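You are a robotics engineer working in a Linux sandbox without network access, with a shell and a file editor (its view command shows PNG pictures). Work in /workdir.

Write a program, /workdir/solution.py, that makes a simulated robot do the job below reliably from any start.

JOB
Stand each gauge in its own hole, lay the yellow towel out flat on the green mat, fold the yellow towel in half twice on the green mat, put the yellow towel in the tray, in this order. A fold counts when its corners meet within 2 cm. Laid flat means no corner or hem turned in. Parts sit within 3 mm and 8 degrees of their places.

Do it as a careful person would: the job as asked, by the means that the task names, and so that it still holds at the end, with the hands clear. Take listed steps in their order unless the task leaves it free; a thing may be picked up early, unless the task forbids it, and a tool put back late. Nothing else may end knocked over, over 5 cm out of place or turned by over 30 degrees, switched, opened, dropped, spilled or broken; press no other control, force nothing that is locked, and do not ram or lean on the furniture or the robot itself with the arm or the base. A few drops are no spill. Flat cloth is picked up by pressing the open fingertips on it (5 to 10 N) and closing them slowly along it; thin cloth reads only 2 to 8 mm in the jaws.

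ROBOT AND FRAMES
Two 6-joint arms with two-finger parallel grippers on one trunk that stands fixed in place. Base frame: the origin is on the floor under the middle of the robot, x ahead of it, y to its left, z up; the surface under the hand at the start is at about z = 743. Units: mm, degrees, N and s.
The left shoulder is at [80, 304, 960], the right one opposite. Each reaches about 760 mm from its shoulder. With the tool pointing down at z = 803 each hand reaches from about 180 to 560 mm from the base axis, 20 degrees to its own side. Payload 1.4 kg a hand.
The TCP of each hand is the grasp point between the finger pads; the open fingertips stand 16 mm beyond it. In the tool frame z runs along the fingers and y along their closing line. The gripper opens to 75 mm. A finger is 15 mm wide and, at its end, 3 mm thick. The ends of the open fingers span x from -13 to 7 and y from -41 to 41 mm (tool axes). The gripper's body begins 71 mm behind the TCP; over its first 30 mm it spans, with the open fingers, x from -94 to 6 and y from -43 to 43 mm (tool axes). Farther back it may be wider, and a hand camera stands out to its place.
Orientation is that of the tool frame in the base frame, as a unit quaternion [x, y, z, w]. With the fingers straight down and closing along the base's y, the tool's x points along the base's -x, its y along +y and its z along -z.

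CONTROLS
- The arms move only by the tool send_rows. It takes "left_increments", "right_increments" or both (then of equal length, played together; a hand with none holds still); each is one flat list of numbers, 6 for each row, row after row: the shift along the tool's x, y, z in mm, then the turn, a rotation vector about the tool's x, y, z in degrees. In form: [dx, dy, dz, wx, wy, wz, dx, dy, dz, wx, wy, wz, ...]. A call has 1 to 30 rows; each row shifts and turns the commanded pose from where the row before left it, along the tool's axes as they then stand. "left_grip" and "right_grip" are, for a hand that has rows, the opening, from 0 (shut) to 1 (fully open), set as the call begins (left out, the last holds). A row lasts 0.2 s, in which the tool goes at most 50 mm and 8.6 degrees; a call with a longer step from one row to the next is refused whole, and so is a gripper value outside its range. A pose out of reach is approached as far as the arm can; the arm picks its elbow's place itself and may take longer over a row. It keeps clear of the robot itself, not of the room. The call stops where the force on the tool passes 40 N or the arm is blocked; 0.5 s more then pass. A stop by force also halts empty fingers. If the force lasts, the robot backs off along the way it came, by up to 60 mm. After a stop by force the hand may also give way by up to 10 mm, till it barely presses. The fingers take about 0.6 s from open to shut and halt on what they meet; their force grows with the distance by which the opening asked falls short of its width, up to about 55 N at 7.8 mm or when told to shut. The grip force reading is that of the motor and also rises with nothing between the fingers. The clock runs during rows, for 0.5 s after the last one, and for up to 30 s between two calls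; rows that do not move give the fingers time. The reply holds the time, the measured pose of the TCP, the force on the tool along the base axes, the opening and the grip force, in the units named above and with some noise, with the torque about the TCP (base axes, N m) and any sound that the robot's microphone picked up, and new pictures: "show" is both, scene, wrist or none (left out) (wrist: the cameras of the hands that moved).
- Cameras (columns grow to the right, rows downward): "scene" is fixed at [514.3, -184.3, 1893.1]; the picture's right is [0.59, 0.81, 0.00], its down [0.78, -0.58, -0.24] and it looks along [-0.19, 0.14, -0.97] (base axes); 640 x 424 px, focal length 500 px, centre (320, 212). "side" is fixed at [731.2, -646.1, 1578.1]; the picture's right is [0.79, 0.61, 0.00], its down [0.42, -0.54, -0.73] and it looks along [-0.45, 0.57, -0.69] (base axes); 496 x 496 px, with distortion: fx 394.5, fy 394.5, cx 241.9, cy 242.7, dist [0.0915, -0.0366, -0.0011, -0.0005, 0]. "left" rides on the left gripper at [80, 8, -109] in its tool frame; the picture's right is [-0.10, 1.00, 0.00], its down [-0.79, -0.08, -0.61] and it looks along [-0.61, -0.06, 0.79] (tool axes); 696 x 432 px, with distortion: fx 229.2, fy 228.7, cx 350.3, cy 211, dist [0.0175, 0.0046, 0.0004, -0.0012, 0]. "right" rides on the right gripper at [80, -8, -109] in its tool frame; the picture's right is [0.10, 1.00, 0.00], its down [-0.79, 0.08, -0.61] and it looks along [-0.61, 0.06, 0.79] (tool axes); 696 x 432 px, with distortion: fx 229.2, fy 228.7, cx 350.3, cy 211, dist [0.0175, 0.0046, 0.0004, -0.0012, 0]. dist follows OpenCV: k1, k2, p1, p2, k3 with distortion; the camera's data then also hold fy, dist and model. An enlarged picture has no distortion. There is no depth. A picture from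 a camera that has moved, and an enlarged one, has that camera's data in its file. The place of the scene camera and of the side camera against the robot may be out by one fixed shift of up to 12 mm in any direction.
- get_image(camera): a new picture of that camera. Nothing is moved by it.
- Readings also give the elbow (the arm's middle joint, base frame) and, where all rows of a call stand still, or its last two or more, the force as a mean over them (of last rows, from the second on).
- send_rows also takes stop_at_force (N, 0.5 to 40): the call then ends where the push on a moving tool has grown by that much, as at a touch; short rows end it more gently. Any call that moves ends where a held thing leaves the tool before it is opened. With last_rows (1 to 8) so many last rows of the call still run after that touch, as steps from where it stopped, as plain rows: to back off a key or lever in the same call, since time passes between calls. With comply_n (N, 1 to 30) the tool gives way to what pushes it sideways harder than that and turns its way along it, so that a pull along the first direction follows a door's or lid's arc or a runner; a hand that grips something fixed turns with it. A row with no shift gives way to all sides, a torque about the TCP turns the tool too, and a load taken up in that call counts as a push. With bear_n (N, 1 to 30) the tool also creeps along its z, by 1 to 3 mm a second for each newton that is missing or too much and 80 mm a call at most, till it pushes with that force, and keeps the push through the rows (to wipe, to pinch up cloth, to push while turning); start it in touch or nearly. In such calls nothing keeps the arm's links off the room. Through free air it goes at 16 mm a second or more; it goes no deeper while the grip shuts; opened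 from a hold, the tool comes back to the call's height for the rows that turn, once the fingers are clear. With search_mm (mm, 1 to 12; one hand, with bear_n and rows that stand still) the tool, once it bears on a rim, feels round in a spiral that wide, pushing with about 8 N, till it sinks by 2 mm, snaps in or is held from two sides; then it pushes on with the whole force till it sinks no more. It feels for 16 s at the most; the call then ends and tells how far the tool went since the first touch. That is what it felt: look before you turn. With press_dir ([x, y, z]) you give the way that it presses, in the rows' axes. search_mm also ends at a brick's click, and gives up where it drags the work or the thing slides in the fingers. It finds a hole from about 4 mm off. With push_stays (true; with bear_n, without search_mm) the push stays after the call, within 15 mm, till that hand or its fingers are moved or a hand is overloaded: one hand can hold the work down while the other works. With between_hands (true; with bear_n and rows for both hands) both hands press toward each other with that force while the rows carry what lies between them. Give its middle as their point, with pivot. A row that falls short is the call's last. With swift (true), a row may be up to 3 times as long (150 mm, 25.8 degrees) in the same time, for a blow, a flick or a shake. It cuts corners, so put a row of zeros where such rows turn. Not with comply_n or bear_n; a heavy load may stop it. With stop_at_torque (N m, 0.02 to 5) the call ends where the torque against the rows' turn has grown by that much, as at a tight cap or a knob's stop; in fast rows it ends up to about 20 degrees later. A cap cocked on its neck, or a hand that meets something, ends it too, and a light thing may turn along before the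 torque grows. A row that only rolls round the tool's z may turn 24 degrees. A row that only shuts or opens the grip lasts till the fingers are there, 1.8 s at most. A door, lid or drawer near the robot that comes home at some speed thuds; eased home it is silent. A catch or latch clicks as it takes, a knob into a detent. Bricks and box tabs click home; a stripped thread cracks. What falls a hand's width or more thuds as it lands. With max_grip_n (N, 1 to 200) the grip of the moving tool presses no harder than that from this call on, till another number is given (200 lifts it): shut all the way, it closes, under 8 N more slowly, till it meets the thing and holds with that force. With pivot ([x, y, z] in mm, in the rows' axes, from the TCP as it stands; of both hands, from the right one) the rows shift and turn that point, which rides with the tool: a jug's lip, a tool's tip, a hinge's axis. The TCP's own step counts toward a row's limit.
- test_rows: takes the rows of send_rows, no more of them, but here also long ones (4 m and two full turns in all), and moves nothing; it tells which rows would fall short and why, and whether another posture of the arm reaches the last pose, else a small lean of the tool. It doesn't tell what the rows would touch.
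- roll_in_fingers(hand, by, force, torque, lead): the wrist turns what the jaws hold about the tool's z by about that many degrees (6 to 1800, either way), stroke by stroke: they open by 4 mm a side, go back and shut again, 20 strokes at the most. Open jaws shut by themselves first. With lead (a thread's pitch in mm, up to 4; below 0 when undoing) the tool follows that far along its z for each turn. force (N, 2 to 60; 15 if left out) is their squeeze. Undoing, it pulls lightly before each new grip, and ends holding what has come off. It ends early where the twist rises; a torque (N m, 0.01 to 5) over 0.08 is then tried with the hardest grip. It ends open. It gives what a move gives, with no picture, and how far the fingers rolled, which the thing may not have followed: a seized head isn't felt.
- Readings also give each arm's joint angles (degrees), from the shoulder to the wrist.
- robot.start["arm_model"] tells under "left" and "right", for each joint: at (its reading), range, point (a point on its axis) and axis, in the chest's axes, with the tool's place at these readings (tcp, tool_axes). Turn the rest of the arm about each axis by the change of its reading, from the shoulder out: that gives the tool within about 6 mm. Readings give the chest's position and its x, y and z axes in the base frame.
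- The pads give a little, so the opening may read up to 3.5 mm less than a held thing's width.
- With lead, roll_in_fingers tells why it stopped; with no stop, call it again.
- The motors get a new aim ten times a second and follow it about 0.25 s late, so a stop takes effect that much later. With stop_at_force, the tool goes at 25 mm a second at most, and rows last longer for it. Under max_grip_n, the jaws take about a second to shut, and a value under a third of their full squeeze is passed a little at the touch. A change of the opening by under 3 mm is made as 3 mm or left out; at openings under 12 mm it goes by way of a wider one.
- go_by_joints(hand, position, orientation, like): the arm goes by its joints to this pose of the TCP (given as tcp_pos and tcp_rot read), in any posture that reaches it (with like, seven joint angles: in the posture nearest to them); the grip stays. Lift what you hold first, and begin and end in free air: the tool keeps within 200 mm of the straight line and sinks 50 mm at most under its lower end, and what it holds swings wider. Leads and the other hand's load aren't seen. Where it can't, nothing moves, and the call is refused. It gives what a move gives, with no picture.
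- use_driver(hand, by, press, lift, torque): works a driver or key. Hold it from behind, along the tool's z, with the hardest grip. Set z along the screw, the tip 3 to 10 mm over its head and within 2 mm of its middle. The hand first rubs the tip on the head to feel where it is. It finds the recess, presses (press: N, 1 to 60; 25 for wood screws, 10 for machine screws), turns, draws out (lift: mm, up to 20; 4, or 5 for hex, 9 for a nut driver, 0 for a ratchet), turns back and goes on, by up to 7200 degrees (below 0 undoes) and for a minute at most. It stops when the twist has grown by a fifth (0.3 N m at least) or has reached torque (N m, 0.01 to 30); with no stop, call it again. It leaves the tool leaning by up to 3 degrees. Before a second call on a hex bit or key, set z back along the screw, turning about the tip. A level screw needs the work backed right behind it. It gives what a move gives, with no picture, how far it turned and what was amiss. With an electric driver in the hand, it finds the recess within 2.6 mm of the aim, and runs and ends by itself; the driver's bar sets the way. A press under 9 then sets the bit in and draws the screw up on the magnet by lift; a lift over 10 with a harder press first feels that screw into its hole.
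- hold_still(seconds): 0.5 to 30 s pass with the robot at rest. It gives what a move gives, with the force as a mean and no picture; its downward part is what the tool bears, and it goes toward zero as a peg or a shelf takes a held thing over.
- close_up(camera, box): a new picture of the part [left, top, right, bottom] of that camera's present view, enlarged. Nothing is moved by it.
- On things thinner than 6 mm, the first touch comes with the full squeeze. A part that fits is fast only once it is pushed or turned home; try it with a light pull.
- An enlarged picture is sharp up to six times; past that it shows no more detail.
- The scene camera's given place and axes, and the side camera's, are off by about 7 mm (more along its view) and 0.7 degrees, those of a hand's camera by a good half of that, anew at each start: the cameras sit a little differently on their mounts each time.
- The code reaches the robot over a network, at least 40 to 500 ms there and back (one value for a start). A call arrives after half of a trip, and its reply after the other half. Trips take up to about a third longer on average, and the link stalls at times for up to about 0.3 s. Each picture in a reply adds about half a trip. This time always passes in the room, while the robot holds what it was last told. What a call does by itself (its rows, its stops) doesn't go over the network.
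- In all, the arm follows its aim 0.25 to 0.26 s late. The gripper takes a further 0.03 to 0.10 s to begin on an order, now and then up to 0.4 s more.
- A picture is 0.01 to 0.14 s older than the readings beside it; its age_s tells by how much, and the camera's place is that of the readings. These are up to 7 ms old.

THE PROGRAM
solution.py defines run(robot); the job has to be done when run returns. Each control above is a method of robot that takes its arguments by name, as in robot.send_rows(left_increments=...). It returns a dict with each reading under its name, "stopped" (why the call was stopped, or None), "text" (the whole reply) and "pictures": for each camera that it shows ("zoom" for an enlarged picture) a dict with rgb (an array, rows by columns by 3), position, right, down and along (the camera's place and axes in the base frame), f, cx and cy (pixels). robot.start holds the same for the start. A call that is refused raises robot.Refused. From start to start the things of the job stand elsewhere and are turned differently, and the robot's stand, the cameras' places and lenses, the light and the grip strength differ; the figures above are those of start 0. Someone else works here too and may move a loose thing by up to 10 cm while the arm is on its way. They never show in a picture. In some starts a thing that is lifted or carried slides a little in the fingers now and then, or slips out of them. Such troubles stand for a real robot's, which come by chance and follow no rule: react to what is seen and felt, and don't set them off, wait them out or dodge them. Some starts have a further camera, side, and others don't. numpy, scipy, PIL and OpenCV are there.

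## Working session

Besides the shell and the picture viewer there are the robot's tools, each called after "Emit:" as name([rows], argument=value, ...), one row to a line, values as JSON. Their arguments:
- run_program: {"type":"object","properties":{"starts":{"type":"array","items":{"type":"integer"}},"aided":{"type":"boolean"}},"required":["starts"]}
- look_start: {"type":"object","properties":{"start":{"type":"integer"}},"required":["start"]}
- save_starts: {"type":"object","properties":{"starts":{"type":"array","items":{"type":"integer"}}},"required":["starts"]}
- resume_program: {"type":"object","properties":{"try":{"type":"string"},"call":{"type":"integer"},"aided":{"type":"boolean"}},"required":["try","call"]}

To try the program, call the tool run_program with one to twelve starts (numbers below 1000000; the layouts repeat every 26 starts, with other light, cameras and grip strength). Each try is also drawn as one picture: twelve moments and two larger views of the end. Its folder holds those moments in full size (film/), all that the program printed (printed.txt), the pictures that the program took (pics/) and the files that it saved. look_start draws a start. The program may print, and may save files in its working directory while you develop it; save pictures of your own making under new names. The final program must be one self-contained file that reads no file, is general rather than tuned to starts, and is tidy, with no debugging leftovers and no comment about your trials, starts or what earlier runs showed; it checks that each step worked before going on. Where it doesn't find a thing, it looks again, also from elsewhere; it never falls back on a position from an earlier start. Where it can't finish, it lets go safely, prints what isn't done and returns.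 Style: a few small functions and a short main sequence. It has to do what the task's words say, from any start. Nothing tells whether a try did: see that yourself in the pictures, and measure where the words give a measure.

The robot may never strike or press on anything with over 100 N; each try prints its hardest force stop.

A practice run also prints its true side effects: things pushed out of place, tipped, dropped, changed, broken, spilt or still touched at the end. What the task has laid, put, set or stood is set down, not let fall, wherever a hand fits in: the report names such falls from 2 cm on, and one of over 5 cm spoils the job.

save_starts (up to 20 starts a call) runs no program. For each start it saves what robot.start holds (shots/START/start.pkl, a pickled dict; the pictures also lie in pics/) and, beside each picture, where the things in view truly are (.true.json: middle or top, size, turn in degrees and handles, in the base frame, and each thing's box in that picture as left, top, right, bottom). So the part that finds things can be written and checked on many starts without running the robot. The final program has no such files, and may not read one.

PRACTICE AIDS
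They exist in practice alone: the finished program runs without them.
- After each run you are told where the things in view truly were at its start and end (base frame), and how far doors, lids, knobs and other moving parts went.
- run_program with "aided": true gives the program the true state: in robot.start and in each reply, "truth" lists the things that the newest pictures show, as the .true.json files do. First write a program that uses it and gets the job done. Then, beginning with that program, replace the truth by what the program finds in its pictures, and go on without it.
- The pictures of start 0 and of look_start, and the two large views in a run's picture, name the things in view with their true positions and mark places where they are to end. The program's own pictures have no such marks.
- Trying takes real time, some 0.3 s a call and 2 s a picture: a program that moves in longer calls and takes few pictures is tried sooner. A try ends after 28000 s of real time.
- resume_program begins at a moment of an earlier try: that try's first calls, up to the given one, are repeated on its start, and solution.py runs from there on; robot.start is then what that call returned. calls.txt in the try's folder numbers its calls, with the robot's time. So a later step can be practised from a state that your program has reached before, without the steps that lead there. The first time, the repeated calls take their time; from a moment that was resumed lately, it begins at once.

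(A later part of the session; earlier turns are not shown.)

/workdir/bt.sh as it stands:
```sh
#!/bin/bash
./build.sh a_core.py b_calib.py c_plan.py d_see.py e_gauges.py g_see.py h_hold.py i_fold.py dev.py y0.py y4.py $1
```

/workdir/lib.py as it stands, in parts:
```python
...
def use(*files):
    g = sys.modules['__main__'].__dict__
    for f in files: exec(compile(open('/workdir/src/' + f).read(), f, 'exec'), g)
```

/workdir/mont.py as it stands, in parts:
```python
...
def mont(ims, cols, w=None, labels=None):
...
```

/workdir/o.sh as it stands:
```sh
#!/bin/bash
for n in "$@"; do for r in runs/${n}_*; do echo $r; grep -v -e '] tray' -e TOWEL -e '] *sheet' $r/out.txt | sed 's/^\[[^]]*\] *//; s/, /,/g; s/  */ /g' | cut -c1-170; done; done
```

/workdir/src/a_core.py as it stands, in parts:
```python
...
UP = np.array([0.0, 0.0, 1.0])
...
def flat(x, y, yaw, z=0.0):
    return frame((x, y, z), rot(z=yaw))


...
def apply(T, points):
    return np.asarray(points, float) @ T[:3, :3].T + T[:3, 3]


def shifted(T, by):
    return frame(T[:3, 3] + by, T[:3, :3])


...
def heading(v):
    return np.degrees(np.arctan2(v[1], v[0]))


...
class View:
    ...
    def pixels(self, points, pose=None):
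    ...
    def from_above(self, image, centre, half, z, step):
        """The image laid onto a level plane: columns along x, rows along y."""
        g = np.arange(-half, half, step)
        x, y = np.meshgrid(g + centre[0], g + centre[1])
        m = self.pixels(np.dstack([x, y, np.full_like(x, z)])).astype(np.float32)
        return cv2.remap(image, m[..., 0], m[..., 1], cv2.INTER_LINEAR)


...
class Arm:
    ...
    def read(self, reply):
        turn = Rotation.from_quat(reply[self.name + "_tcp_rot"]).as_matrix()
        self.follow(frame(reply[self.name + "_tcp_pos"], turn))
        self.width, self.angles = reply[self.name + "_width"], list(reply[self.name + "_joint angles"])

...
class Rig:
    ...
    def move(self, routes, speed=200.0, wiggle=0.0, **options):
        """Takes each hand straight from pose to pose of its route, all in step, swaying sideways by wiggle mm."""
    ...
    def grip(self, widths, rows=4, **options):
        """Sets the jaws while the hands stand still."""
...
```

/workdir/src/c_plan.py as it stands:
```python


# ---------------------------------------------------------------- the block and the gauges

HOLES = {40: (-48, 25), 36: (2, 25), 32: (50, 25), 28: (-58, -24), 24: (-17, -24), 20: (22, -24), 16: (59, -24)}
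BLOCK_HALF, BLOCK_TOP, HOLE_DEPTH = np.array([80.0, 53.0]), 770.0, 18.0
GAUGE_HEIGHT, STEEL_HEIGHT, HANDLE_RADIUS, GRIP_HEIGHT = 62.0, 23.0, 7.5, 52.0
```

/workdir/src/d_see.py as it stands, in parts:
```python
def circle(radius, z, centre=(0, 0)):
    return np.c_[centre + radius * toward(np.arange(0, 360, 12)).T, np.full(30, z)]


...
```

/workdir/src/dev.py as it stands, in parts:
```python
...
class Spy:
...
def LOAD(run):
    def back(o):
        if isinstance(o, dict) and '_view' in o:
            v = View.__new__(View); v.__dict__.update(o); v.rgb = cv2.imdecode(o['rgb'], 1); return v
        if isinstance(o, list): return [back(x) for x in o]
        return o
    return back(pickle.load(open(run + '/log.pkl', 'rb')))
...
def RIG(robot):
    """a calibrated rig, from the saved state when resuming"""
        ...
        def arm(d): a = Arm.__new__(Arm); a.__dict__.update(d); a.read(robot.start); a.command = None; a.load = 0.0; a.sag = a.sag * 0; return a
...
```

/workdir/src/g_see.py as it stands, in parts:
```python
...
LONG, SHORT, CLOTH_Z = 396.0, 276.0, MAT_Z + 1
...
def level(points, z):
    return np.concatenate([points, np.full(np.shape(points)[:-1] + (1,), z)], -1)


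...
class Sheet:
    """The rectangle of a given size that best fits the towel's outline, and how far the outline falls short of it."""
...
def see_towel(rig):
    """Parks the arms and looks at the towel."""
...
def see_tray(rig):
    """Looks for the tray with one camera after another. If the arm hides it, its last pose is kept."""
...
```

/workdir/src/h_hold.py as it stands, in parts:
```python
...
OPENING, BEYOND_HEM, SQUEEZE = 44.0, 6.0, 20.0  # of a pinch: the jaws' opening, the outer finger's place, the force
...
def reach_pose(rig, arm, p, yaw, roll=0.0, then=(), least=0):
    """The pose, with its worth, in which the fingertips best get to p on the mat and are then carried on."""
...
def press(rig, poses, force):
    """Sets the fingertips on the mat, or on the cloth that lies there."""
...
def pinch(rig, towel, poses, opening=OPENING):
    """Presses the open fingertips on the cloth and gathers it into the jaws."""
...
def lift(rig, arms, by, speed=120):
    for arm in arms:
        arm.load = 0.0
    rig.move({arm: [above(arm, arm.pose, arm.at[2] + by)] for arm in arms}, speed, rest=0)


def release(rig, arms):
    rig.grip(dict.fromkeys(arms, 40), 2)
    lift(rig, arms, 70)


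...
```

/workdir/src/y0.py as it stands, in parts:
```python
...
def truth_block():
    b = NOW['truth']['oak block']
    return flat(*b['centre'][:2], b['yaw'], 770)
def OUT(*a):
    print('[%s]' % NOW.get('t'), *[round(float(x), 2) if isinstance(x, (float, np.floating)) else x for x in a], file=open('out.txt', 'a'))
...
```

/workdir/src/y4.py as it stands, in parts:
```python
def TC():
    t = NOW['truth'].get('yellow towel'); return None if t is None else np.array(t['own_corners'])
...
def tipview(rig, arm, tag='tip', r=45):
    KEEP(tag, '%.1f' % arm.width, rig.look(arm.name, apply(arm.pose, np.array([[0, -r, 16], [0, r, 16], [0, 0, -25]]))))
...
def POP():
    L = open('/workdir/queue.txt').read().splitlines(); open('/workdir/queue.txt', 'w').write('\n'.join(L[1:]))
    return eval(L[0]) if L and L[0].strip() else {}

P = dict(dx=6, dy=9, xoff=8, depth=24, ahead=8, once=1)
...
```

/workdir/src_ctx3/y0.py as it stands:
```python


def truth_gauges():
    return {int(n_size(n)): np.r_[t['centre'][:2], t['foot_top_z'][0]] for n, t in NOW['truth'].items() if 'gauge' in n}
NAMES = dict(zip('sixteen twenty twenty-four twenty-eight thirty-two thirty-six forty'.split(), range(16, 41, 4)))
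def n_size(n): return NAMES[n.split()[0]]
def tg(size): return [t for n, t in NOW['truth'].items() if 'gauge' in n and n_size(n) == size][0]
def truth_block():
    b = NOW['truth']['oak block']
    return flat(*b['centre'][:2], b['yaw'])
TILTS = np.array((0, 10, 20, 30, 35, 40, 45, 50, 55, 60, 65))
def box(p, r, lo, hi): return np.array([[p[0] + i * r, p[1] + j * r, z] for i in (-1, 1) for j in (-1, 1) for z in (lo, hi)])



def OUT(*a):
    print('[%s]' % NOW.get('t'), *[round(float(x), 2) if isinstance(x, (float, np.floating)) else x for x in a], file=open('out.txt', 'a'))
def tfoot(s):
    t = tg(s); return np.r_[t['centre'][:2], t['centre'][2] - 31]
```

```bash
cd /workdir; for r in runs/114_*; do echo $r; sed -n '/DONE FLAT/,$p' $r/out.txt | grep -v -e '] tray' -e TOWEL -e 'DONE' -e '  tip' -e '] *sheet' | sed 's/^\[[^]]*\] *//; s/, /,/g; s/  */ /g; s/\] \[[0-9]* *-*[0-9 -]*\]/]/' | cut -c1-100 | paste -sd'|' ; done
```

```text
runs/114_start13
easiest left (0,-90) 6|easiest right (0,-90) 6|pinch left 2.5 [-0.2 -0.7] [-0.1 0.6 -2.2] tilt 0|pinch right 2.5 [-2.8 -2. ] [-1. -1.3 -1.5] tilt 0|on mat {'10': (5,[2,5,0]),'32': (5,[-4,4,-1])} [2.5,2.5]|FOLDED (138.0,396.0) [ 0.4 0.8 -4. -4.6] 16|truly max 372 [[7,0,12],[-7,0,13],[5,-369,28],[5,-370,29]] |SCOOP seen 33.17 length 361.75|easiest right 20 6|glide [ 0.1 -0.1 0. ] [0. 0. 0.] -0.59|clamped max 370 [[7,0,12],[-7,0,13],[3,-367,25],[4,-369,27]] 20.5|easiest right (50,0) 6|corner [-0. 11.5] 12.69 true [[-6,-4],[-21,-3]]|easiest right (50,15) 6|laid max 16 [[2,-1,9],[-2,1,9],[-1,-9,18],[0,-3,25]] 2.5|FOLDED (138.0,198.0) [5.7 0.7 1.7 1.1] 13|truly max 16 [[2,-2,5],[-2,2,5],[-2,-9,16],[-1,-4,20]] |easiest right 0 6|glide [-1. 3.3 0. ] [0. 0. 0.] 0.8|clamped max 17 [[1,-1,4],[-1,1,4],[-3,-8,15],[-2,-4,20]] 14.0|margin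 -0.59 [11,46,25,-1,2,17,62]|up max 17 [[1,-1,6],[-1,1,6],[-1,-11,15],[0,-9,19]] 14.0|astray right [-29.9 72.8 41.4 86.6 35. 39.1] [ 0.1 1.4 -2.6 -1. -0.1 0. ]|over max 14 [[2,-4,5],[-2,4,7],[1,-8,15],[2,-5,16]] 14.0|in max 17 [[2,-3,6],[-2,3,9],[-3,-11,16],[-2,-9,20]] 13.5|END [-104.7 -113.1] [41.8 89.3]|FOLDED (138.0,198.0) [ 2.5 -0.2 2.5 3.2] 0|truly max 17 [[2,-3,6],[-2,3,9],[-2,-11,16],[-1,-9,20]] 
runs/114_start14

runs/114_start15
easiest left (10,-90) 6|easiest right (0,-90) 6|pinch left 2.4 [-2.1 0.7] [-0.4 0.3 -2.8] tilt 10|pinch right 2.4 [-3.9 -0.5] [ 0.3 0.4 -2.3] tilt 0|on mat {'10': (13,[0,3,13]),'32': (28,[-28,0,2])} [2.4,2.4]|FOLDED (138.0,396.0) [ 4.6 2. -3.2 -14.9] 15|truly max 368 [[0,0,0],[0,0,13],[-64,-348,5],[5,-366,40]] |SCOOP seen 29.31 length 360.03|easiest right 30 6|glide [1.5 0.6 0. ] [0. 0. 0.] -1.05|clamped max 368 [[0,0,0],[0,0,13],[-64,-348,5],[6,-367,35]] 2.2|easiest right (50,0) 6|corner [-6.8 29.2] 14.33 true [[-8,-5],[-12,9]]|easiest right (50,0) 6|laid max 152 [[-3,4,0],[3,-4,6],[1,-147,0],[6,-6,7]] 1.9
runs/114_start16
easiest left (10,-90) 6|easiest right (0,-90) 6|pinch left 2.4 [-1.8 0.5] [-0.7 -0.3 -1.4] tilt 10|pinch right 2.4 [-2.1 -1.4] [-0.2 -0.4 -0.4] tilt 0|on mat {'10': (16,[-3,3,-16]),'32': (38,[-31,-19,14])} [2.4,2.4]|FOLDED (138.0,396.0) [ 0.5 0.4 -1. -9.4] 15|truly max 378 [[14,11,0],[-14,-11,14],[14,-366,21],[20,-363,36]] |SCOOP seen 25.33 length 366.48|easiest right 30 6|glide [-0.4 1. 0. ] [0. 0. 0.] -0.12|clamped max 379 [[14,11,0],[-14,-11,14],[13,-367,22],[17,-362,38]] 15.6|easiest right (50,0) 6|corner [ 4.9 -14.2] 10.6 true [[-8,34],[-35,11]]|easiest right (50,0) 6|laid max 49 [[13,11,0],[-13,-11,15],[16,-23,5],[4,-32,21]] 2.4|FOLDED (138.0,198.0) [ 3.9 0.7 12.5 9.9] 11|truly max 46 [[13,12,0],[-13,-12,10],[17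,-22,5],[8,-29,20]] |easiest right 5 6|glide [0.2 0.5 0. ] [0. 0. 0.] 1.11|clamped max 45 [[13,12,0],[-13,-12,10],[17,-22,5],[8,-28,20]] 4.4|margin -25.59 [11,46,25,-1,2,17,61]|up max 68 [[9,21,0],[-9,-21,12],[22,-33,4],[13,-44,18]] 4.4|astray right [-35.4 86.4 3.4 103.3 35.5 35.3] [ 0.1 -2.7 24.5 -14.8 5.9 -1.7]|over max 66 [[9,22,0],[-9,-22,16],[18,-39,8],[9,-39,25]] 4.4|in max 42 [[-10,-9,18],[10,9,34],[12,-21,4],[2,-29,19]] 4.4|END [-77.2 -95. ] [81.3 96.3]|FOLDED (138.0,198.0) [ 1. -34.9 -20.9 -8. ] -7|truly max 42 [[-9,-10,18],[9,10,34],[15,-19,4],[6,-27,19]] 
runs/114_start17
easiest left (0,-90) 6|easiest right (0,90) 6|pinch left 2.4 [-2. -0.1] [ 0.5 -1.1 -2.1] tilt 0|pinch right 2.7 [-1.8 -0.7] [ 0.5 -1.2 -0.7] tilt 0|on mat {'10': (3,[-3,-2,-1]),'32': (21,[-7,-14,14])} [2.4,2.7]|FOLDED (138.0,396.0) [ 2.5 3.6 3.3 -6.6] 14|truly max 361 [[4,7,0],[-4,-7,14],[12,-352,32],[13,-350,35]] |SCOOP seen 41.66 length 361.28|easiest right 10 6|glide [-0.8 0.6 0. ] [0. 0. 0.] -0.17|clamped max 363 [[4,7,0],[-4,-7,14],[10,-353,34],[12,-352,36]] 20.7|easiest right (40,15) 6|corner [-1.2 -3.5] 15.42 true [[-14,1],[-6,16]]|easiest right (40,15) 6|laid max 22 [[3,7,0],[-3,-7,14],[0,-5,8],[-6,-8,12]] 2.7|FOLDED (138.0,198.0) [4.8 5.3 6.8 4.1] 14|truly max 17 [[2,5,0],[-2,-5,13],[1,-7,3],[-1,-9,5]] |easiest right 0 6|glide [1.1 2. 0. ] [0. 0. 0.] -0.27|clamped max 17 [[2,5,0],[-2,-5,13],[1,-7,3],[-1,-10,5]] 12.6|margin 13.2 [11,46,25,-1,2,17,62]|up max 41 [[3,7,0],[-3,-7,14],[4,-15,4],[8,-33,4]] 12.6|over max 46 [[4,7,0],[-4,-7,14],[3,-20,3],[5,-38,10]] 12.6|in max 36 [[-2,-8,13],[2,8,17],[0,-9,5],[2,-26,6]] 11.7|END [ -29.4 -110.3] [116.2 86.2]|FOLDED (138.0,198.0) [ -0. 1. -12. -3.] -2|truly max 35 [[-2,-8,13],[2,8,17],[0,-9,5],[3,-25,6]] 
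runs/114_start18
easiest left (0,-90) 6|easiest right (0,-90) 6|pinch left 2.6 [-1. 1.] [ 1.8 1.2 -2.4] tilt 0|pinch right 2.6 [-3.1 -1. ] [ 0.6 -0.2 -2. ] tilt 0|on mat {'10': (2,[-2,0,-2]),'32': (2,[2,2,0])} [2.6,2.6]|FOLDED (138.0,396.0) [ -6.3 -0.1 -8.6 -16.1] 16|truly max 376 [[0,0,11],[0,0,13],[3,-373,26],[0,-375,28]] |SCOOP seen 21.59 length 365.55|easiest right 20 6|glide [0.5 0.6 0. ] [0. 0. 0.] -1.31|clamped max 373 [[0,0,11],[0,0,13],[1,-373,26],[-3,-372,29]] 23.5|easiest right (50,0) 6|corner [-3.8 23.4] 12.1 true [[-8,-8],[-10,-8]]|easiest right (50,15) 6|laid max 16 [[0,0,3],[0,0,5],[1,0,16],[0,2,19]] 2.6|FOLDED (138.0,198.0) [4.6 1.4 2.4 1.5] 14|truly max 12 [[0,0,0],[0,0,1],[0,3,12],[2,0,12]] |easiest right 0 6|glide [0.2 2.7 0. ] [0. 0. 0.] -0.5|clamped max 12 [[0,0,0],[0,0,1],[0,4,11],[2,2,11]] 5.2|margin -1.53 [11,46,25,-1,2,17,62]|up max 14 [[0,0,0],[0,0,1],[2,-2,13],[0,0,14]] 5.2|over max 16 [[0,-1,0],[0,1,1],[1,5,13],[2,6,15]] 5.2|in max 15 [[0,0,1],[0,0,3],[1,-2,14],[1,-2,16]] 4.9|END [-101.9 -107.4] [44.6 89.7]|FOLDED (138.0,198.0) [ 7.1 2. -2. -2. ] 1|truly max 15 [[0,0,1],[0,0,3],[1,-2,14],[1,-1,16]] 
runs/114_start19
easiest left (15,-90) 6|easiest right (5,-90) 6|pinch left 2.5 [-0.2 2.4] [ 3.7 -0.1 -0.8] tilt 14|pinch right 2.5 [-1.9 -0.3] [-1.3 0.9 0.2] tilt 4|on mat {'10': (3,[3,2,0]),'32': (7,[-5,3,-4])} [2.5,2.5]|FOLDED (138.0,396.0) [ -4.6 0.8 -10.2 -10.5] 15|truly max 376 [[-1,1,9],[1,-1,12],[4,-375,28],[5,-373,29]] |SCOOP seen 26.5 length 362.37|easiest right 40 6|glide [ 1.5 -0.3 0. ] [0. 0. 0.] -1.85|clamped max 374 [[-1,1,9],[1,-1,12],[1,-373,29],[3,-371,30]] 24.4|easiest right (50,0) 6|corner [-9.1 42.5] 13.8 true [[-6,-6],[-9,-4]]|easiest right (50,0) 6|laid max 139 [[-1,1,9],[1,-1,12],[-61,-50,10],[-25,-136,15]] 0.6|FOLDED (138.0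,198.0) [5.5 0.4 1.9 2.5] 13|truly max 141 [[-1,0,9],[1,0,12],[-58,-58,8],[-23,-138,14]] |easiest right 5 6|glide [-0.7 3.3 0. ] [0. 0. 0.] 1.37|clamped max 124 [[-1,0,9],[1,0,12],[-56,-58,10],[-20,-122,15]] 5.6|margin -45.22 [11,46,25,-1,2,17,61]|up max 152 [[-1,0,9],[1,0,12],[-51,-61,2],[-20,-149,17]] 5.3|astray right [-40.5 86.6 -16.2 104.7 33.2 44.9] [ 1.4 -3.8 43.5 -11.9 12.2 -4.5]|over max 149 [[-1,1,9],[1,-1,12],[-50,-60,2],[-24,-146,23]] 5.6|TROUBLE an arm was held back
runs/114_start20

runs/114_start21
easiest left (0,-90) 6|easiest right (0,-90) 6|pinch left 2.4 [-0.9 1.9] [ 1.3 2. -1.1] tilt 0|pinch right 2.4 [-1.4 -0.4] [ 2.6 0.7 -0.6] tilt 0|on mat {'10': (8,[-7,2,-5]),'32': (1,[1,1,1])} [2.4,2.4]|FOLDED (138.0,396.0) [ -4.3 0.2 -11.5 -10.9] 15|truly max 375 [[-1,0,0],[1,0,1],[-5,-372,37],[3,-372,44]] |SCOOP seen 22.87 length 362.33|easiest right 20 6|glide [-0.3 0.6 0. ] [0. 0. 0.] -2.09|clamped max 365 [[-1,0,0],[1,0,1],[-2,-363,32],[7,-360,35]] 20.6|easiest right (50,0) 6|corner [-21.4 54.1] 13.32 true [[0,0],[8,-14]]|easiest right (25,0) 6|laid max 139 [[4,-7,1],[-4,7,7],[17,-130,0],[-20,-27,6]] 1.8|FOLDED (138.0,198.0) [15.9 1.7 -1.1 26.3] 15|truly max 139 [[3,-7,1],[-3,7,6],[19,-129,0],[-20,-27,5]] |easiest right 0 6|glide [-1.7 2.4 0. ] [0. 0. 0.] -0.07|clamped max 135 [[3,-8,1],[-3,8,5],[20,-124,0],[-21,-26,6]] 3.5|margin 2.51 [11,46,25,-1,2,17,62]|up max 146 [[4,-9,0],[-4,9,7],[25,-134,0],[-19,-29,4]] 3.5|over max 128 [[4,-12,3],[-4,12,6],[27,-113,1],[-21,-28,13]] 3.5|in max 125 [[4,-3,1],[-4,3,16],[41,-112,1],[-20,-23,5]] 3.1|END [ -94.8 -105.5] [ 88.2 102.2]|FOLDED (138.0,198.0) [19.7 1.3 -0.7 5.7] 0|truly max 125 [[4,-3,1],[-4,3,16],[42,-112,1],[-20,-23,5]] 
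runs/114_start22
easiest left (0,-90) 6|easiest right (0,-90) 6|pinch left 2.3 [-1.1 -0.2] [ 2.3 -0.8 -0.6] tilt 0|pinch right 2.7 [-2.7 -2.5] [ 0.7 -1.2 -0.1] tilt 0|on mat {'10': (11,[-6,9,4]),'32': (27,[-17,-21,-7])} [2.3,2.3]|FOLDED (138.0,396.0) [ 0.7 -1.8 0. -6.5] 15|truly max 380 [[-7,-10,2],[7,10,10],[14,-369,27],[6,-362,27]] |SCOOP seen 32.95 length 364.14|easiest right 20 6|glide [-0.3 0. 0. ] [0. 0. 0.] -0.49|clamped max 379 [[-7,-10,2],[7,10,10],[3,-361,26],[11,-368,30]] 20.7|easiest right (50,0) 6|corner [-15.9 15.8] 11.48 true [[2,-7],[-11,-29]]|easiest right (45,0) 6|laid max 67 [[-7,-10,2],[7,10,7],[-60,4,2],[-2,22,19]] 2.7|FOLDED (138.0,198.0) [8.5 2.1 5.2 2.3] 19|truly max 68 [[-6,-9,2],[6,9,4],[-61,7,3],[-5,32,10]] |easiest right 0 6|glide [-0.6 3.3 0. ] [0. 0. 0.] 0.57|clamped max 69 [[6,10,4],[-6,-10,4],[-62,5,3],[-6,32,10]] 5.1|margin 1.63 [11,46,25,-1,2,17,62]|up max 68 [[-6,-8,1],[6,8,5],[-61,6,3],[-6,32,11]] 5.1|over max 72 [[-8,-6,6],[8,6,14],[-9,21,0],[-64,2,8]] 5.1|in max 74 [[-7,0,5],[7,0,17],[-65,-1,4],[-7,23,21]] 5.1|END [ -38.7 -125.6] [114.7 71.3]|FOLDED (138.0,198.0) [ 7.8 -8.4 -1.7 -20.5] 1|truly max 74 [[-7,0,5],[7,0,17],[-64,1,4],[-7,23,21]] 
runs/114_start23
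easiest left (10,-90) 6|easiest right (0,-90) 6|pinch left 2.4 [-0.7 1. ] [-0.6 -0.5 -2. ] tilt 10|pinch right 2.7 [-3.3 -2. ] [ 1.7 -0.8 -2.5] tilt 0|on mat {'10': (9,[-5,-3,-7]),'32': (24,[-18,16,2])} [2.4,2.4]|FOLDED (138.0,396.0) [ 1.9 0.8 -1.9 -8.7] 15|truly max 379 [[-2,-1,0],[2,1,8],[-19,-366,22],[4,-377,24]] |SCOOP seen 27.66 length 366.62|easiest right 25 6|glide [-2.4 2.3 0. ] [0. 0. 0.] -0.7|clamped max 378 [[-2,-1,0],[2,1,8],[-21,-364,22],[2,-376,24]] 21.3|easiest right (50,0) 6|corner [-4.6 24.1] 12.16 true [[-5,0],[-9,-4]]|easiest right (50,0) 6|laid max 42 [[-1,-1,0],[1,1,7],[-26,-29,9],[-4,-21,27]] 2.7|FOLDED (138.0,198.0) [4.3 0.1 3.1 1.9] 12|truly max 39 [[-1,-1,0],[1,1,13],[-23,-29,9],[-2,-18,25]] |easiest right 0 6|glide [-0.2 2.5 0. ] [0. 0. 0.] 0.21|clamped max 39 [[-1,-1,0],[1,1,13],[-22,-29,9],[-2,-17,25]] 4.2|margin -7.74 [11,46,25,-1,2,17,62]|up max 51 [[-1,-1,0],[1,1,13],[-15,-47,7],[4,-36,25]] 4.2|TROUBLE an arm was held back
runs/114_start24
easiest left (0,-90) 6|easiest right (0,90) 6|pinch left 2.4 [-2.4 1.5] [ 1.6 1.7 -0.2] tilt 0|pinch right 2.4 [-0.3 -1.2] [ 0.9 -2.1 -1.6] tilt 0|on mat {'10': (5,[-4,3,1]),'32': (4,[2,-3,2])} [2.4,2.4]|FOLDED (138.0,396.0) [ -0.8 0.5 -8.5 -10.5] 15|truly max 379 [[-1,1,8],[1,-1,8],[0,-370,23],[2,-376,30]] |SCOOP seen 28.56 length 361.0|easiest right 10 6|glide [0.5 0.3 0. ] [0. 0. 0.] -0.65|clamped max 375 [[-1,1,8],[1,-1,8],[-1,-369,22],[0,-372,31]] 24.5|easiest right (45,15) 6|corner [-5.9 21.5] 13.78 true [[-4,-6],[-7,-3]]|easiest right (40,15) 6|laid max 24 [[-1,1,8],[1,-1,8],[-5,-15,26],[-2,-9,27]] 2.7|astray right [-67.3 3.8 94.8 74. 0.9 -3.3] [ 3.3 -1.6 14.9 -13. 0.4 -3.5]|FOLDED (138.0,198.0) [3.5 0.5 1.8 2.3] 15|truly max 12 [[-1,1,6],[1,-1,7],[-1,-2,12],[-1,-8,13]] |easiest right 0 6|glide [ 0.2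 -2.2 0. ] [-4.1 3.6 0.5] -0.85|clamped max 11 [[-1,1,6],[1,-1,7],[-1,-2,12],[-1,-7,13]] 6.1|margin 18.72 [11,46,25,-1,2,17,62]|up max 11 [[-1,1,6],[1,-1,7],[-1,-2,12],[-1,-7,13]] 6.1|over max 13 [[-1,1,2],[1,-1,4],[-1,0,8],[-1,-5,14]] 6.1|in max 12 [[0,2,7],[0,-2,10],[0,-3,14],[-1,-7,15]] 5.8|END [ -93. -106.8] [50.4 80.4]|FOLDED (138.0,198.0) [ 2.1 -29.4 -11.7 -17.1] -1|truly max 12 [[0,1,7],[0,-1,10],[0,-3,14],[-1,-7,15]] 
```

```bash
cd /workdir && for r in runs/114_*; do echo $r $(grep -c -e PAIR -e ONE $r/out.txt) $(grep -c slide $r/out.txt); grep -B3 'DONE FLAT' $r/out.txt | grep -e sheet -e TOWEL | sed 's/, /,/g; s/  */ /g' | cut -c1-170; done; cat f2.py lib.py mont.py
```

```text
runs/114_start13 7 0
[85 189s] TOWEL 0.99 0.99 [[317,-197,749],[584,-199,744],[592,186,744],[322,185,744]] [267,385,270,382]
[85 189s] sheet [456 -5] 0 short [2 8 5 7] blunt [ 5 6 4 12] off -7 6 true in [ 3 10 6 7] z [5 0 0 0]
runs/114_start14 8 12
runs/114_start15 12 11
[343 707s] TOWEL 1.0 0.99 [[323,127,744],[591,125,757],[599,-259,753],[329,-260,744]] [268,384,270,387]
[343 707s] sheet [462 -66] 0 short [5 4 9 4] blunt [7 4 9 5] off -6 2 true in [ 5 4 10 3] z [ 0 9 13 0]
runs/114_start16 10 8
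[243 495s] TOWEL 1.01 1.0 [[585,-265,750],[319,-234,756],[348,150,747],[589,108,756]] [267,385,244,373]
[243 495s] sheet [466 -58] -5 short [ 9 2 15 1] blunt [11 2 9 2] off -14 4 true in [12 3 37 0] z [12 6 12 3]
runs/114_start17 7 5
[140 263s] TOWEL 0.99 0.99 [[538,-175,747],[269,-185,744],[260,207,746],[523,193,756]] [269,392,263,368]
[140 263s] sheet [400 12] 0 short [ 5 6 12 2] blunt [ 9 0 13 2] off -11 3 true in [ 4 8 23 0] z [ 0 3 12 2]
runs/114_start18 10 4
[192 456s] TOWEL 1.01 1.0 [[578,189,744],[308,194,744],[301,-199,744],[572,-199,744]] [270,393,271,388]
[192 456s] sheet [440 -2] 0 short [1 6 4 4] blunt [4 4 6 8] off -3 2 true in [0 5 5 4] z [0 0 0 0]
runs/114_start19 6 0
[85 173s] TOWEL 1.0 1.0 [[312,-326,744],[583,-318,744],[575,64,752],[306,64,744]] [271,382,269,390]
[85 173s] sheet [ 443 -130] 1 short [6 6 4 4] blunt [6 8 7 5] off -4 2 true in [5 7 5 3] z [0 0 8 0]
runs/114_start20 10 16
runs/114_start21 12 2
[209 428s] TOWEL 0.99 1.0 [[570,-188,745],[300,-185,744],[299,204,744],[554,175,744]] [270,389,256,363]
[209 428s] sheet [434 8] 0 short [ 6 1 17 6] blunt [8 1 7 3] off -13 2 true in [ 5 2 35 3] z [0 1 0 0]
runs/114_start22 9 4
[184 376s] TOWEL 1.0 1.0 [[282,-194,752],[551,-194,745],[566,188,744],[307,174,747]] [269,382,259,368]
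[184 376s] sheet [428 -4] -1 short [ 0 11 3 11] blunt [ 1 10 4 0] off -12 3 true in [ 1 15 5 24] z [8 1 0 3]
runs/114_start23 7 8
[202 394s] TOWEL 1.01 1.0 [[579,157,744],[311,139,754],[324,-247,746],[577,-220,744]] [268,386,254,377]
[202 394s] sheet [452 -47] 2 short [ 1 16 1 4] blunt [ 3 15 1 9] off -12 3 true in [ 3 29 1 7] z [ 2 0 0 10]
runs/114_start24 8 3
[135 289s] TOWEL 1.01 1.0 [[563,187,747],[289,203,744],[280,-188,744],[548,-199,744]] [274,391,268,386]
[135 289s] sheet [420 0] -1 short [6 4 3 1] blunt [4 7 4 6] off -4 4 true in [5 4 6 0] z [0 0 3 0]
import sys,re,glob
for n in sys.argv[1:]:
  for r in sorted(glob.glob('runs/%s_*'%n)):
    o=[]
    for l in open(r+'/out.txt'):
        l=re.sub(r'^\[[^]]*\] +','',l.strip())
        if l.startswith(('tray','sheet','TOWEL 0.5')): continue
        if l.startswith(('FOLDED','before {')):
            d=eval(l[l.index('{'):]); l=l[:l.index('{')].replace('(138.0, 198.0) ','')+'max %d xy %d'%(max(v[0] for v in d.values()),max((v[1][0]**2+v[1][1]**2)**.5 for v in d.values()))
        if l.startswith('TOWEL'): l='end '+l[l.index('[['):l.index(']]')+2]
        o.append(re.sub(r'\s+',' ',l).replace(', ',','))
    print(r[5:],' | '.join(o))
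import sys, glob, pickle, json
def use(*files):
    g = sys.modules['__main__'].__dict__
    for f in files: exec(compile(open('/workdir/src/' + f).read(), f, 'exec'), g)
import cv2, numpy as np, sys
def mont(ims, cols, w=None, labels=None):
    if w is None: w=ims[0].shape[1]
    out=[]
    for i,im in enumerate(ims):
        h=int(round(im.shape[0]*w/im.shape[1]))
        a=cv2.resize(im,(w,h),interpolation=cv2.INTER_AREA if w<im.shape[1] else cv2.INTER_CUBIC)
        if labels: cv2.putText(a,str(labels[i]),(4,18),0,0.55,(0,0,255),2)
        out.append(a)
    H=max(a.shape[0] for a in out)
    out=[np.pad(a,((0,H-a.shape[0]),(0,0),(0,0))) for a in out]
    while len(out)%cols: out.append(np.zeros_like(out[0]))
    return np.vstack([np.hstack(out[i:i+cols]) for i in range(0,len(out),cols)])
if __name__=='__main__':
    out,cols,w=sys.argv[1],int(sys.argv[2]),int(sys.argv[3])
    fs=sys.argv[4:]
    cv2.imwrite(out,mont([cv2.imread(f) for f in fs],cols,w,[f.split('/')[-1][:-4] for f in fs]))
```

```bash
cd /workdir && cat > s3.py <<'E'
from lib import *
use('a_core.py','dev.py')
from mont import mont
import re
ims=[];lab=[]
for run in ['runs/114_start%d'%k for k in (15,16,17,21,22,23)]:
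    t=re.search(r'\[([^]]*)\] DONE FLAT',open(run+'/out.txt').read()).group(1)
    A=[l for l in LOAD(run) if l[0]=='towel' and l[1]==t][0]
    v=A[2][0]; im=v.rgb[:,:,::-1].copy()
    for c in A[3]['yellow towel']['own_corners']:
        p=v.pixels(np.array([c],float))[0]; cv2.circle(im,(int(p[0]),int(p[1])),2,(255,0,0),-1)
    ims.append(im); lab.append(run[5:]); print(im.shape)
cv2.imwrite('v/a.png',mont(ims,3,620,lab))
E
python s3.py
```

```text
(424, 640, 3)
(424, 640, 3)
(424, 640, 3)
(424, 640, 3)
(424, 640, 3)
(424, 640, 3)
```

View /workdir/v/a.png

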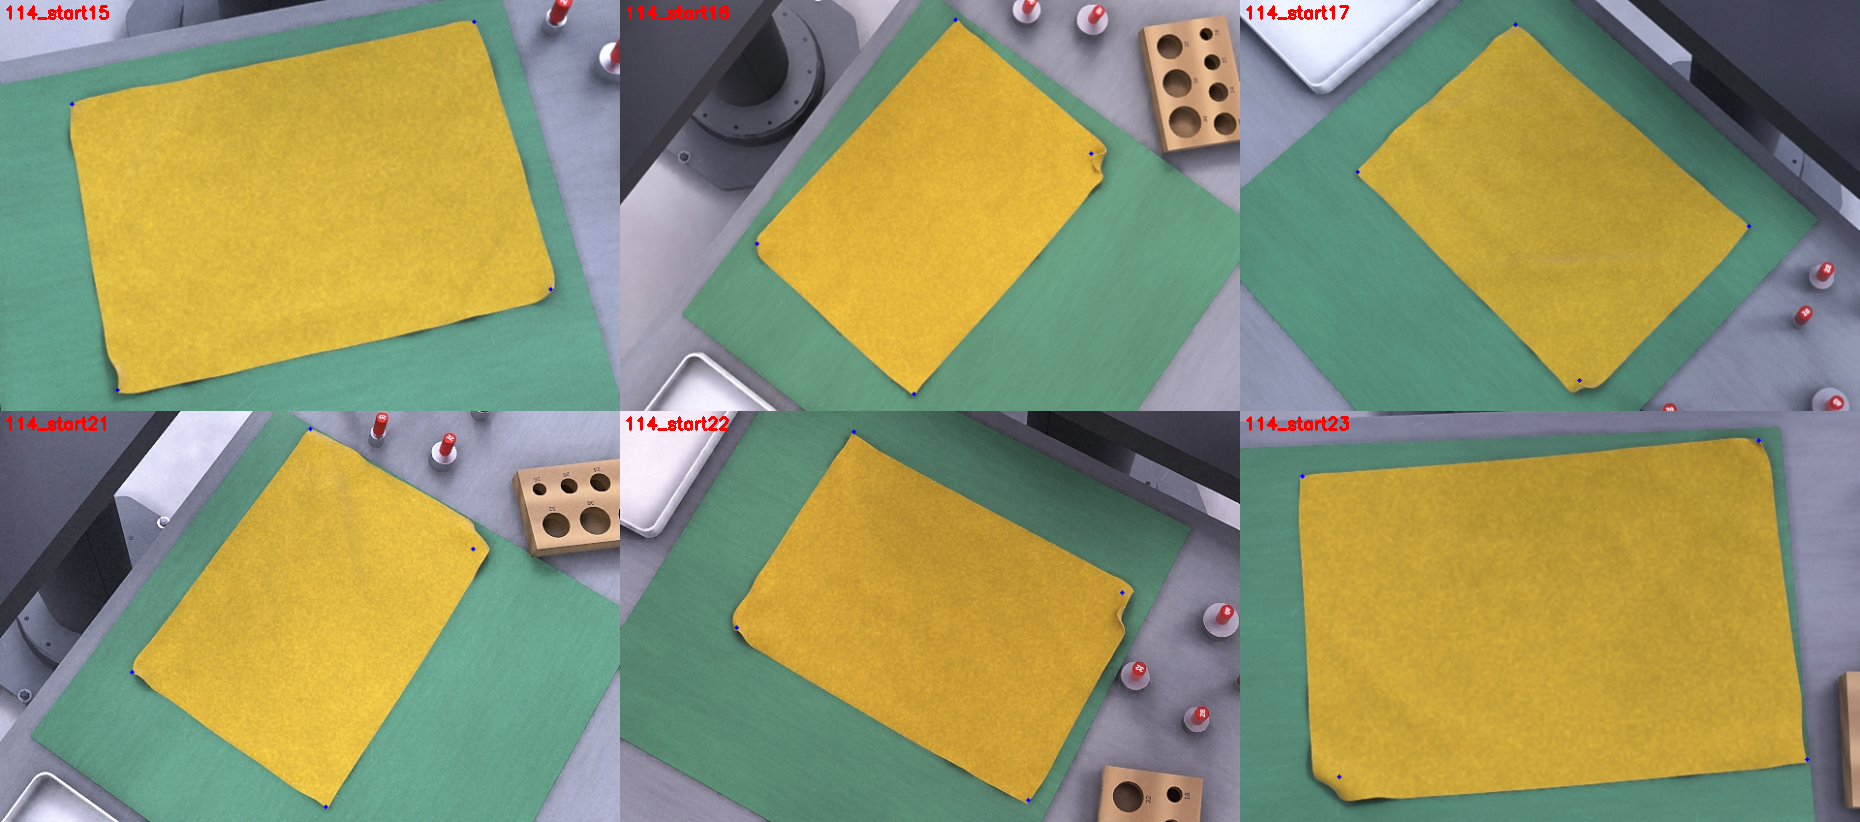

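```bash
cd /workdir && cat > s4.py <<'E'
from lib import *
use('a_core.py','dev.py')
from mont import mont
import re
ims=[];lab=[]
for run in ['runs/'+a for a in sys.argv[1:]]:
    txt=open(run+'/out.txt').read()
    L=[l for l in LOAD(run) if l[0]=='towel']
    for A in L[:16]:
        v=A[2][0]; C=np.array(A[3]['yellow towel']['own_corners'],float); m=np.array(A[3]['yellow towel']['centre'][:2])
        im=v.from_above(v.rgb,m,240,744,2.0)[:,:,::-1].copy()
        for k,c in enumerate(C):
            p=(c[:2]-m+240)/2; cv2.circle(im,(int(p[0]),int(p[1])),2,(255,0,0),-1); cv2.putText(im,str(k),(int(p[0])+3,int(p[1])),0,0.4,(255,255,255))
        rest=txt[txt.index('[%s]'%A[1]):].split('\n')[1:4]
        what=[l for l in rest if 'PAIR' in l or 'ONE' in l or 'slide' in l or 'DONE' in l][:1]
        w=''
        if what:
            l=what[0]; w='sl' if 'slide' in l else 'FLAT' if 'DONE' in l else ' '.join(re.findall(r"c\d:\d+",l.split('corners')[0]))+(l.split("]")[2][:3] if 'PAIR' in l else '')
        ims.append(im); lab.append(w)
    while len(ims)%8: ims.append(ims[0]*0); lab.append('')
cv2.imwrite('v/a.png',mont(ims,8,240,lab))
E
python s4.py 114_start14 114_start16 114_start20
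```

```text
(no output)
```

View /workdir/v/a.png

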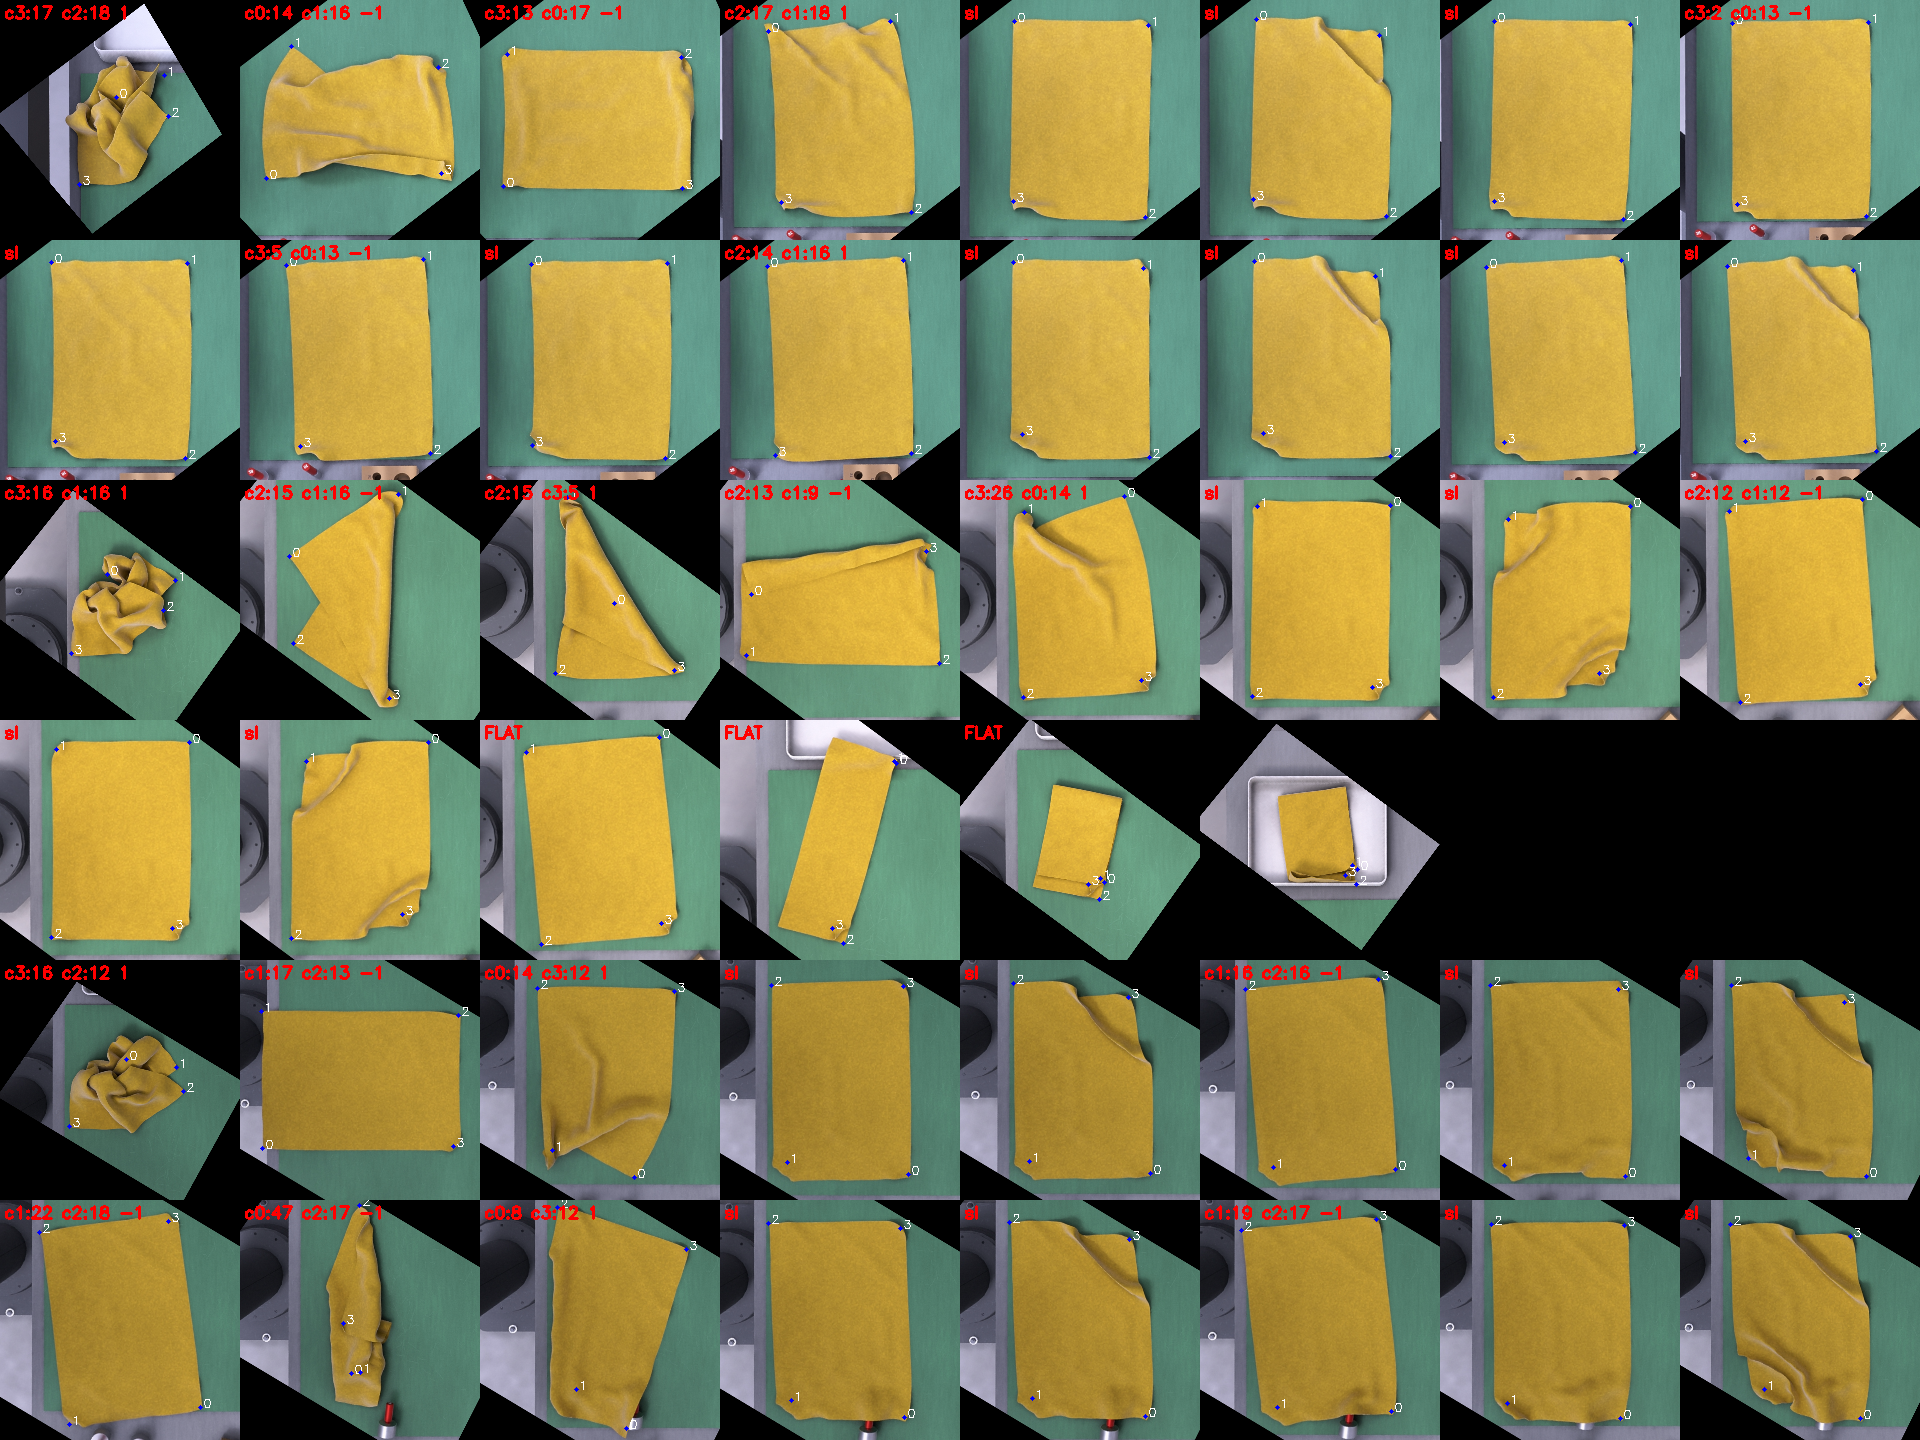

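```bash
cd /workdir && cat > src/z27.py <<'E'

def damage():
    C = TC(); ideal = np.array([(-135, -195), (135, -195), (135, 195), (-135, 195)], float)
    best = None
    for s in (1, -1):
        I = ideal * (s, 1)
        f = least_squares(lambda x: (apply(flat(*x), level(I, 0))[:, :2] - C[:, :2]).ravel(), np.r_[C[:, :2].mean(0), heading(C[3] - C[0] + C[2] - C[1]) - 90], loss='soft_l1', f_scale=2)
        if best is None or f.cost < best.cost: best = f
    return np.linalg.norm(best.fun.reshape(4, 2), axis=1).astype(int), (C[:, 2] - 744).astype(int)
def main(robot):
    q = POP(); P.update(q); OUT(q)
    rig = RIG(robot); rig.block = truth_block(); rig.tray = None
    see_tray(rig)
    towel = see_towel(rig); OUT('start', damage())
    for k, inset in enumerate(P['insets']):
        sheet = Sheet(towel, (SHORT, LONG)); F = flat(*sheet.middle, sheet.yaw); s = (1, -1)[k % 2] * P.get('first', 1)
        poses = {arm: reach_pose(rig, arm, apply(F, (s * (SHORT / 2 - 17), arm.side * (LONG / 2 - inset), 0))[:2], sheet.yaw)[1] for arm in rig.arms}
        try:
            pinch(rig, None, poses)
            w = [a.width for a in rig.arms]
            for a in rig.arms: tipview(rig, a, 'hang', 60)
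            out = {arm: level(arm.side * sheet.axes[1], 0) for arm in rig.arms}
            back = {arm: shifted(T, -20 * out[arm]) for arm, T in poses.items()}
            rig.move({arm: [shifted(T, 40 * UP)] for arm, T in poses.items()}, 60, pressing=True)
            press(rig, poses, 5.0)
            rig.grip(dict.fromkeys(poses, OPENING + 4), 3)
            rig.move({arm: [shifted(T, 8 * out[arm] - 2 * UP)] for arm, T in poses.items()}, 40, pressing=True)
            lift(rig, rig.arms, 60)
        except Failed as e:
            OUT('TROUBLE', e); w = None; release(rig, rig.arms)
        towel = see_towel(rig); OUT('RESULT', inset, s, w, damage())
E
./bt.sh z27.py; echo "dict(insets=[72,64,57,50,43,36,30,30])" > queue.txt
```

```text
(no output)
```

Emit:
resume_program(try="054_start8", call=80, aided=true)

```text
start 8: the program ran to its end; ended at 449 s after 161 calls; force stops 0; side effects: none; picture: runs/115_start8/film.png
truly, at the start (base frame, mm): oak block middle [532.0, 297.0, 755.0], turned -72.0 degrees; sixteen millimetre gauge middle [416.0, 358.0, 771.0], turned -154.0 degrees; twenty millimetre gauge middle [356.0, 326.0, 771.0], turned -8.0 degrees; twenty-four millimetre gauge middle [359.0, 259.0, 771.0], turned -20.0 degrees; twenty-eight millimetre gauge middle [295.0, 363.0, 771.0], turned 137.0 degrees; thirty-two millimetre gauge middle [416.0, 302.0, 771.0], turned 71.0 degrees; thirty-six millimetre gauge middle [380.0, 416.0, 771.0], turned 33.0 degrees; forty millimetre gauge middle [601.0, 451.0, 771.0], turned -25.0 degrees; yellow towel middle [364.0, -148.0, 764.0], its own corners [[345.0, -200.0, 744.0], [413.0, -244.0, 757.0], [444.0, -191.0, 744.0], [337.0, 3.0, 744.0]], 27% lying open; green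 mat top [505.0, -50.0, 743.0], turned -90.0 degrees; tray top [420.0, -435.0, 744.0], turned -90.0 degrees
truly, at the end (base frame, mm): oak block middle [532.0, 297.0, 755.0], turned -72.0 degrees; sixteen millimetre gauge middle [416.0, 358.0, 771.0], turned -154.0 degrees; twenty millimetre gauge middle [356.0, 326.0, 771.0], turned -8.0 degrees; twenty-four millimetre gauge middle [359.0, 259.0, 771.0], turned -20.0 degrees; twenty-eight millimetre gauge middle [295.0, 363.0, 771.0], turned 137.0 degrees; thirty-two millimetre gauge middle [416.0, 302.0, 771.0], turned 71.0 degrees; thirty-six millimetre gauge middle [380.0, 416.0, 771.0], turned 33.0 degrees; forty millimetre gauge middle [601.0, 451.0, 771.0], turned -25.0 degrees; yellow towel middle [446.0, -30.0, 746.0], its own corners [[325.0, -226.0, 744.0], [569.0, -203.0, 744.0], [558.0, 128.0, 744.0], [333.0, 120.0, 754.0]], 91% lying open; green mat top [505.0, -50.0, 743.0], turned -90.0 degrees; tray top [420.0, -435.0, 744.0], turned -90.0 degrees; tray middle [420.0, -435.0, 755.0], turned -90.0 degrees
real 616 cpu 4
```

```bash
cd /workdir && ./o.sh 115 | grep -v pinch; cat > s5.py <<'E'
from lib import *
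use('a_core.py','dev.py')
from mont import mont
import glob
tag,cols,w=sys.argv[1],int(sys.argv[2]),int(sys.argv[3])
ims=[];lab=[]
for n in sys.argv[4:]:
  for run in sorted(glob.glob('runs/%s*'%n)):
    for t,_,th,T in LOAD(run):
        if t in tag.split(','):
            ims.append([v for v in th if isinstance(v,View)][0].rgb[:,:,::-1]);lab.append(th[0] if isinstance(th[0],str) else '')
cv2.imwrite('v/a.png',mont(ims,cols,w,lab))
E
python s5.py hang,towel 6 300 115
```

```text
runs/115_start8
{'insets': [72,64,57,50,43,36,30,30]}
start (array([ 0,10, 0, 2]),array([0,0,5,0]))
RESULT 72 1 [2.5,2.5] (array([ 4,15, 4, 2]),array([0,0,5,0]))
astray right [ 24.5 29.6 120.1 29.8 0.9 -26.4] [-0.1 -0.6 -0.4 -1.8 2.7 -0.1]
RESULT 64 -1 [2.5,2.5] (array([ 6, 9, 3,22]),array([0,0,5,0]))
RESULT 57 1 [2.5,2.5] (array([20,35, 7, 4]),array([0,0,0,0]))
astray right [ 21.4 29.6 120.1 29.8 0.9 -22.9] [-0. -0.1 -0.1 -1.4 2.6 -0.3]
RESULT 50 -1 [2.5,2.5] (array([ 0,31, 0,28]),array([4,0,3,0]))
astray left [-19.3 62.8 37.7 66.1 3.6 20.7] [ 0.2 -1.2 3.2 -2.1 0.2 0.2]
RESULT 43 1 [2.5,2.5] (array([20,48,28,14]),array([2,0,0,0]))
RESULT 36 -1 [3.4,2.5] (array([20,59,34,26]),array([0,0,0,8]))
RESULT 30 1 [2.8,2.5] (array([19,34,31,46]),array([0,0,0,9]))
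TROUBLE the fingers missed the towel
RESULT 30 -1 None (array([23,33,33,46]),array([ 0, 0, 0,10]))
```

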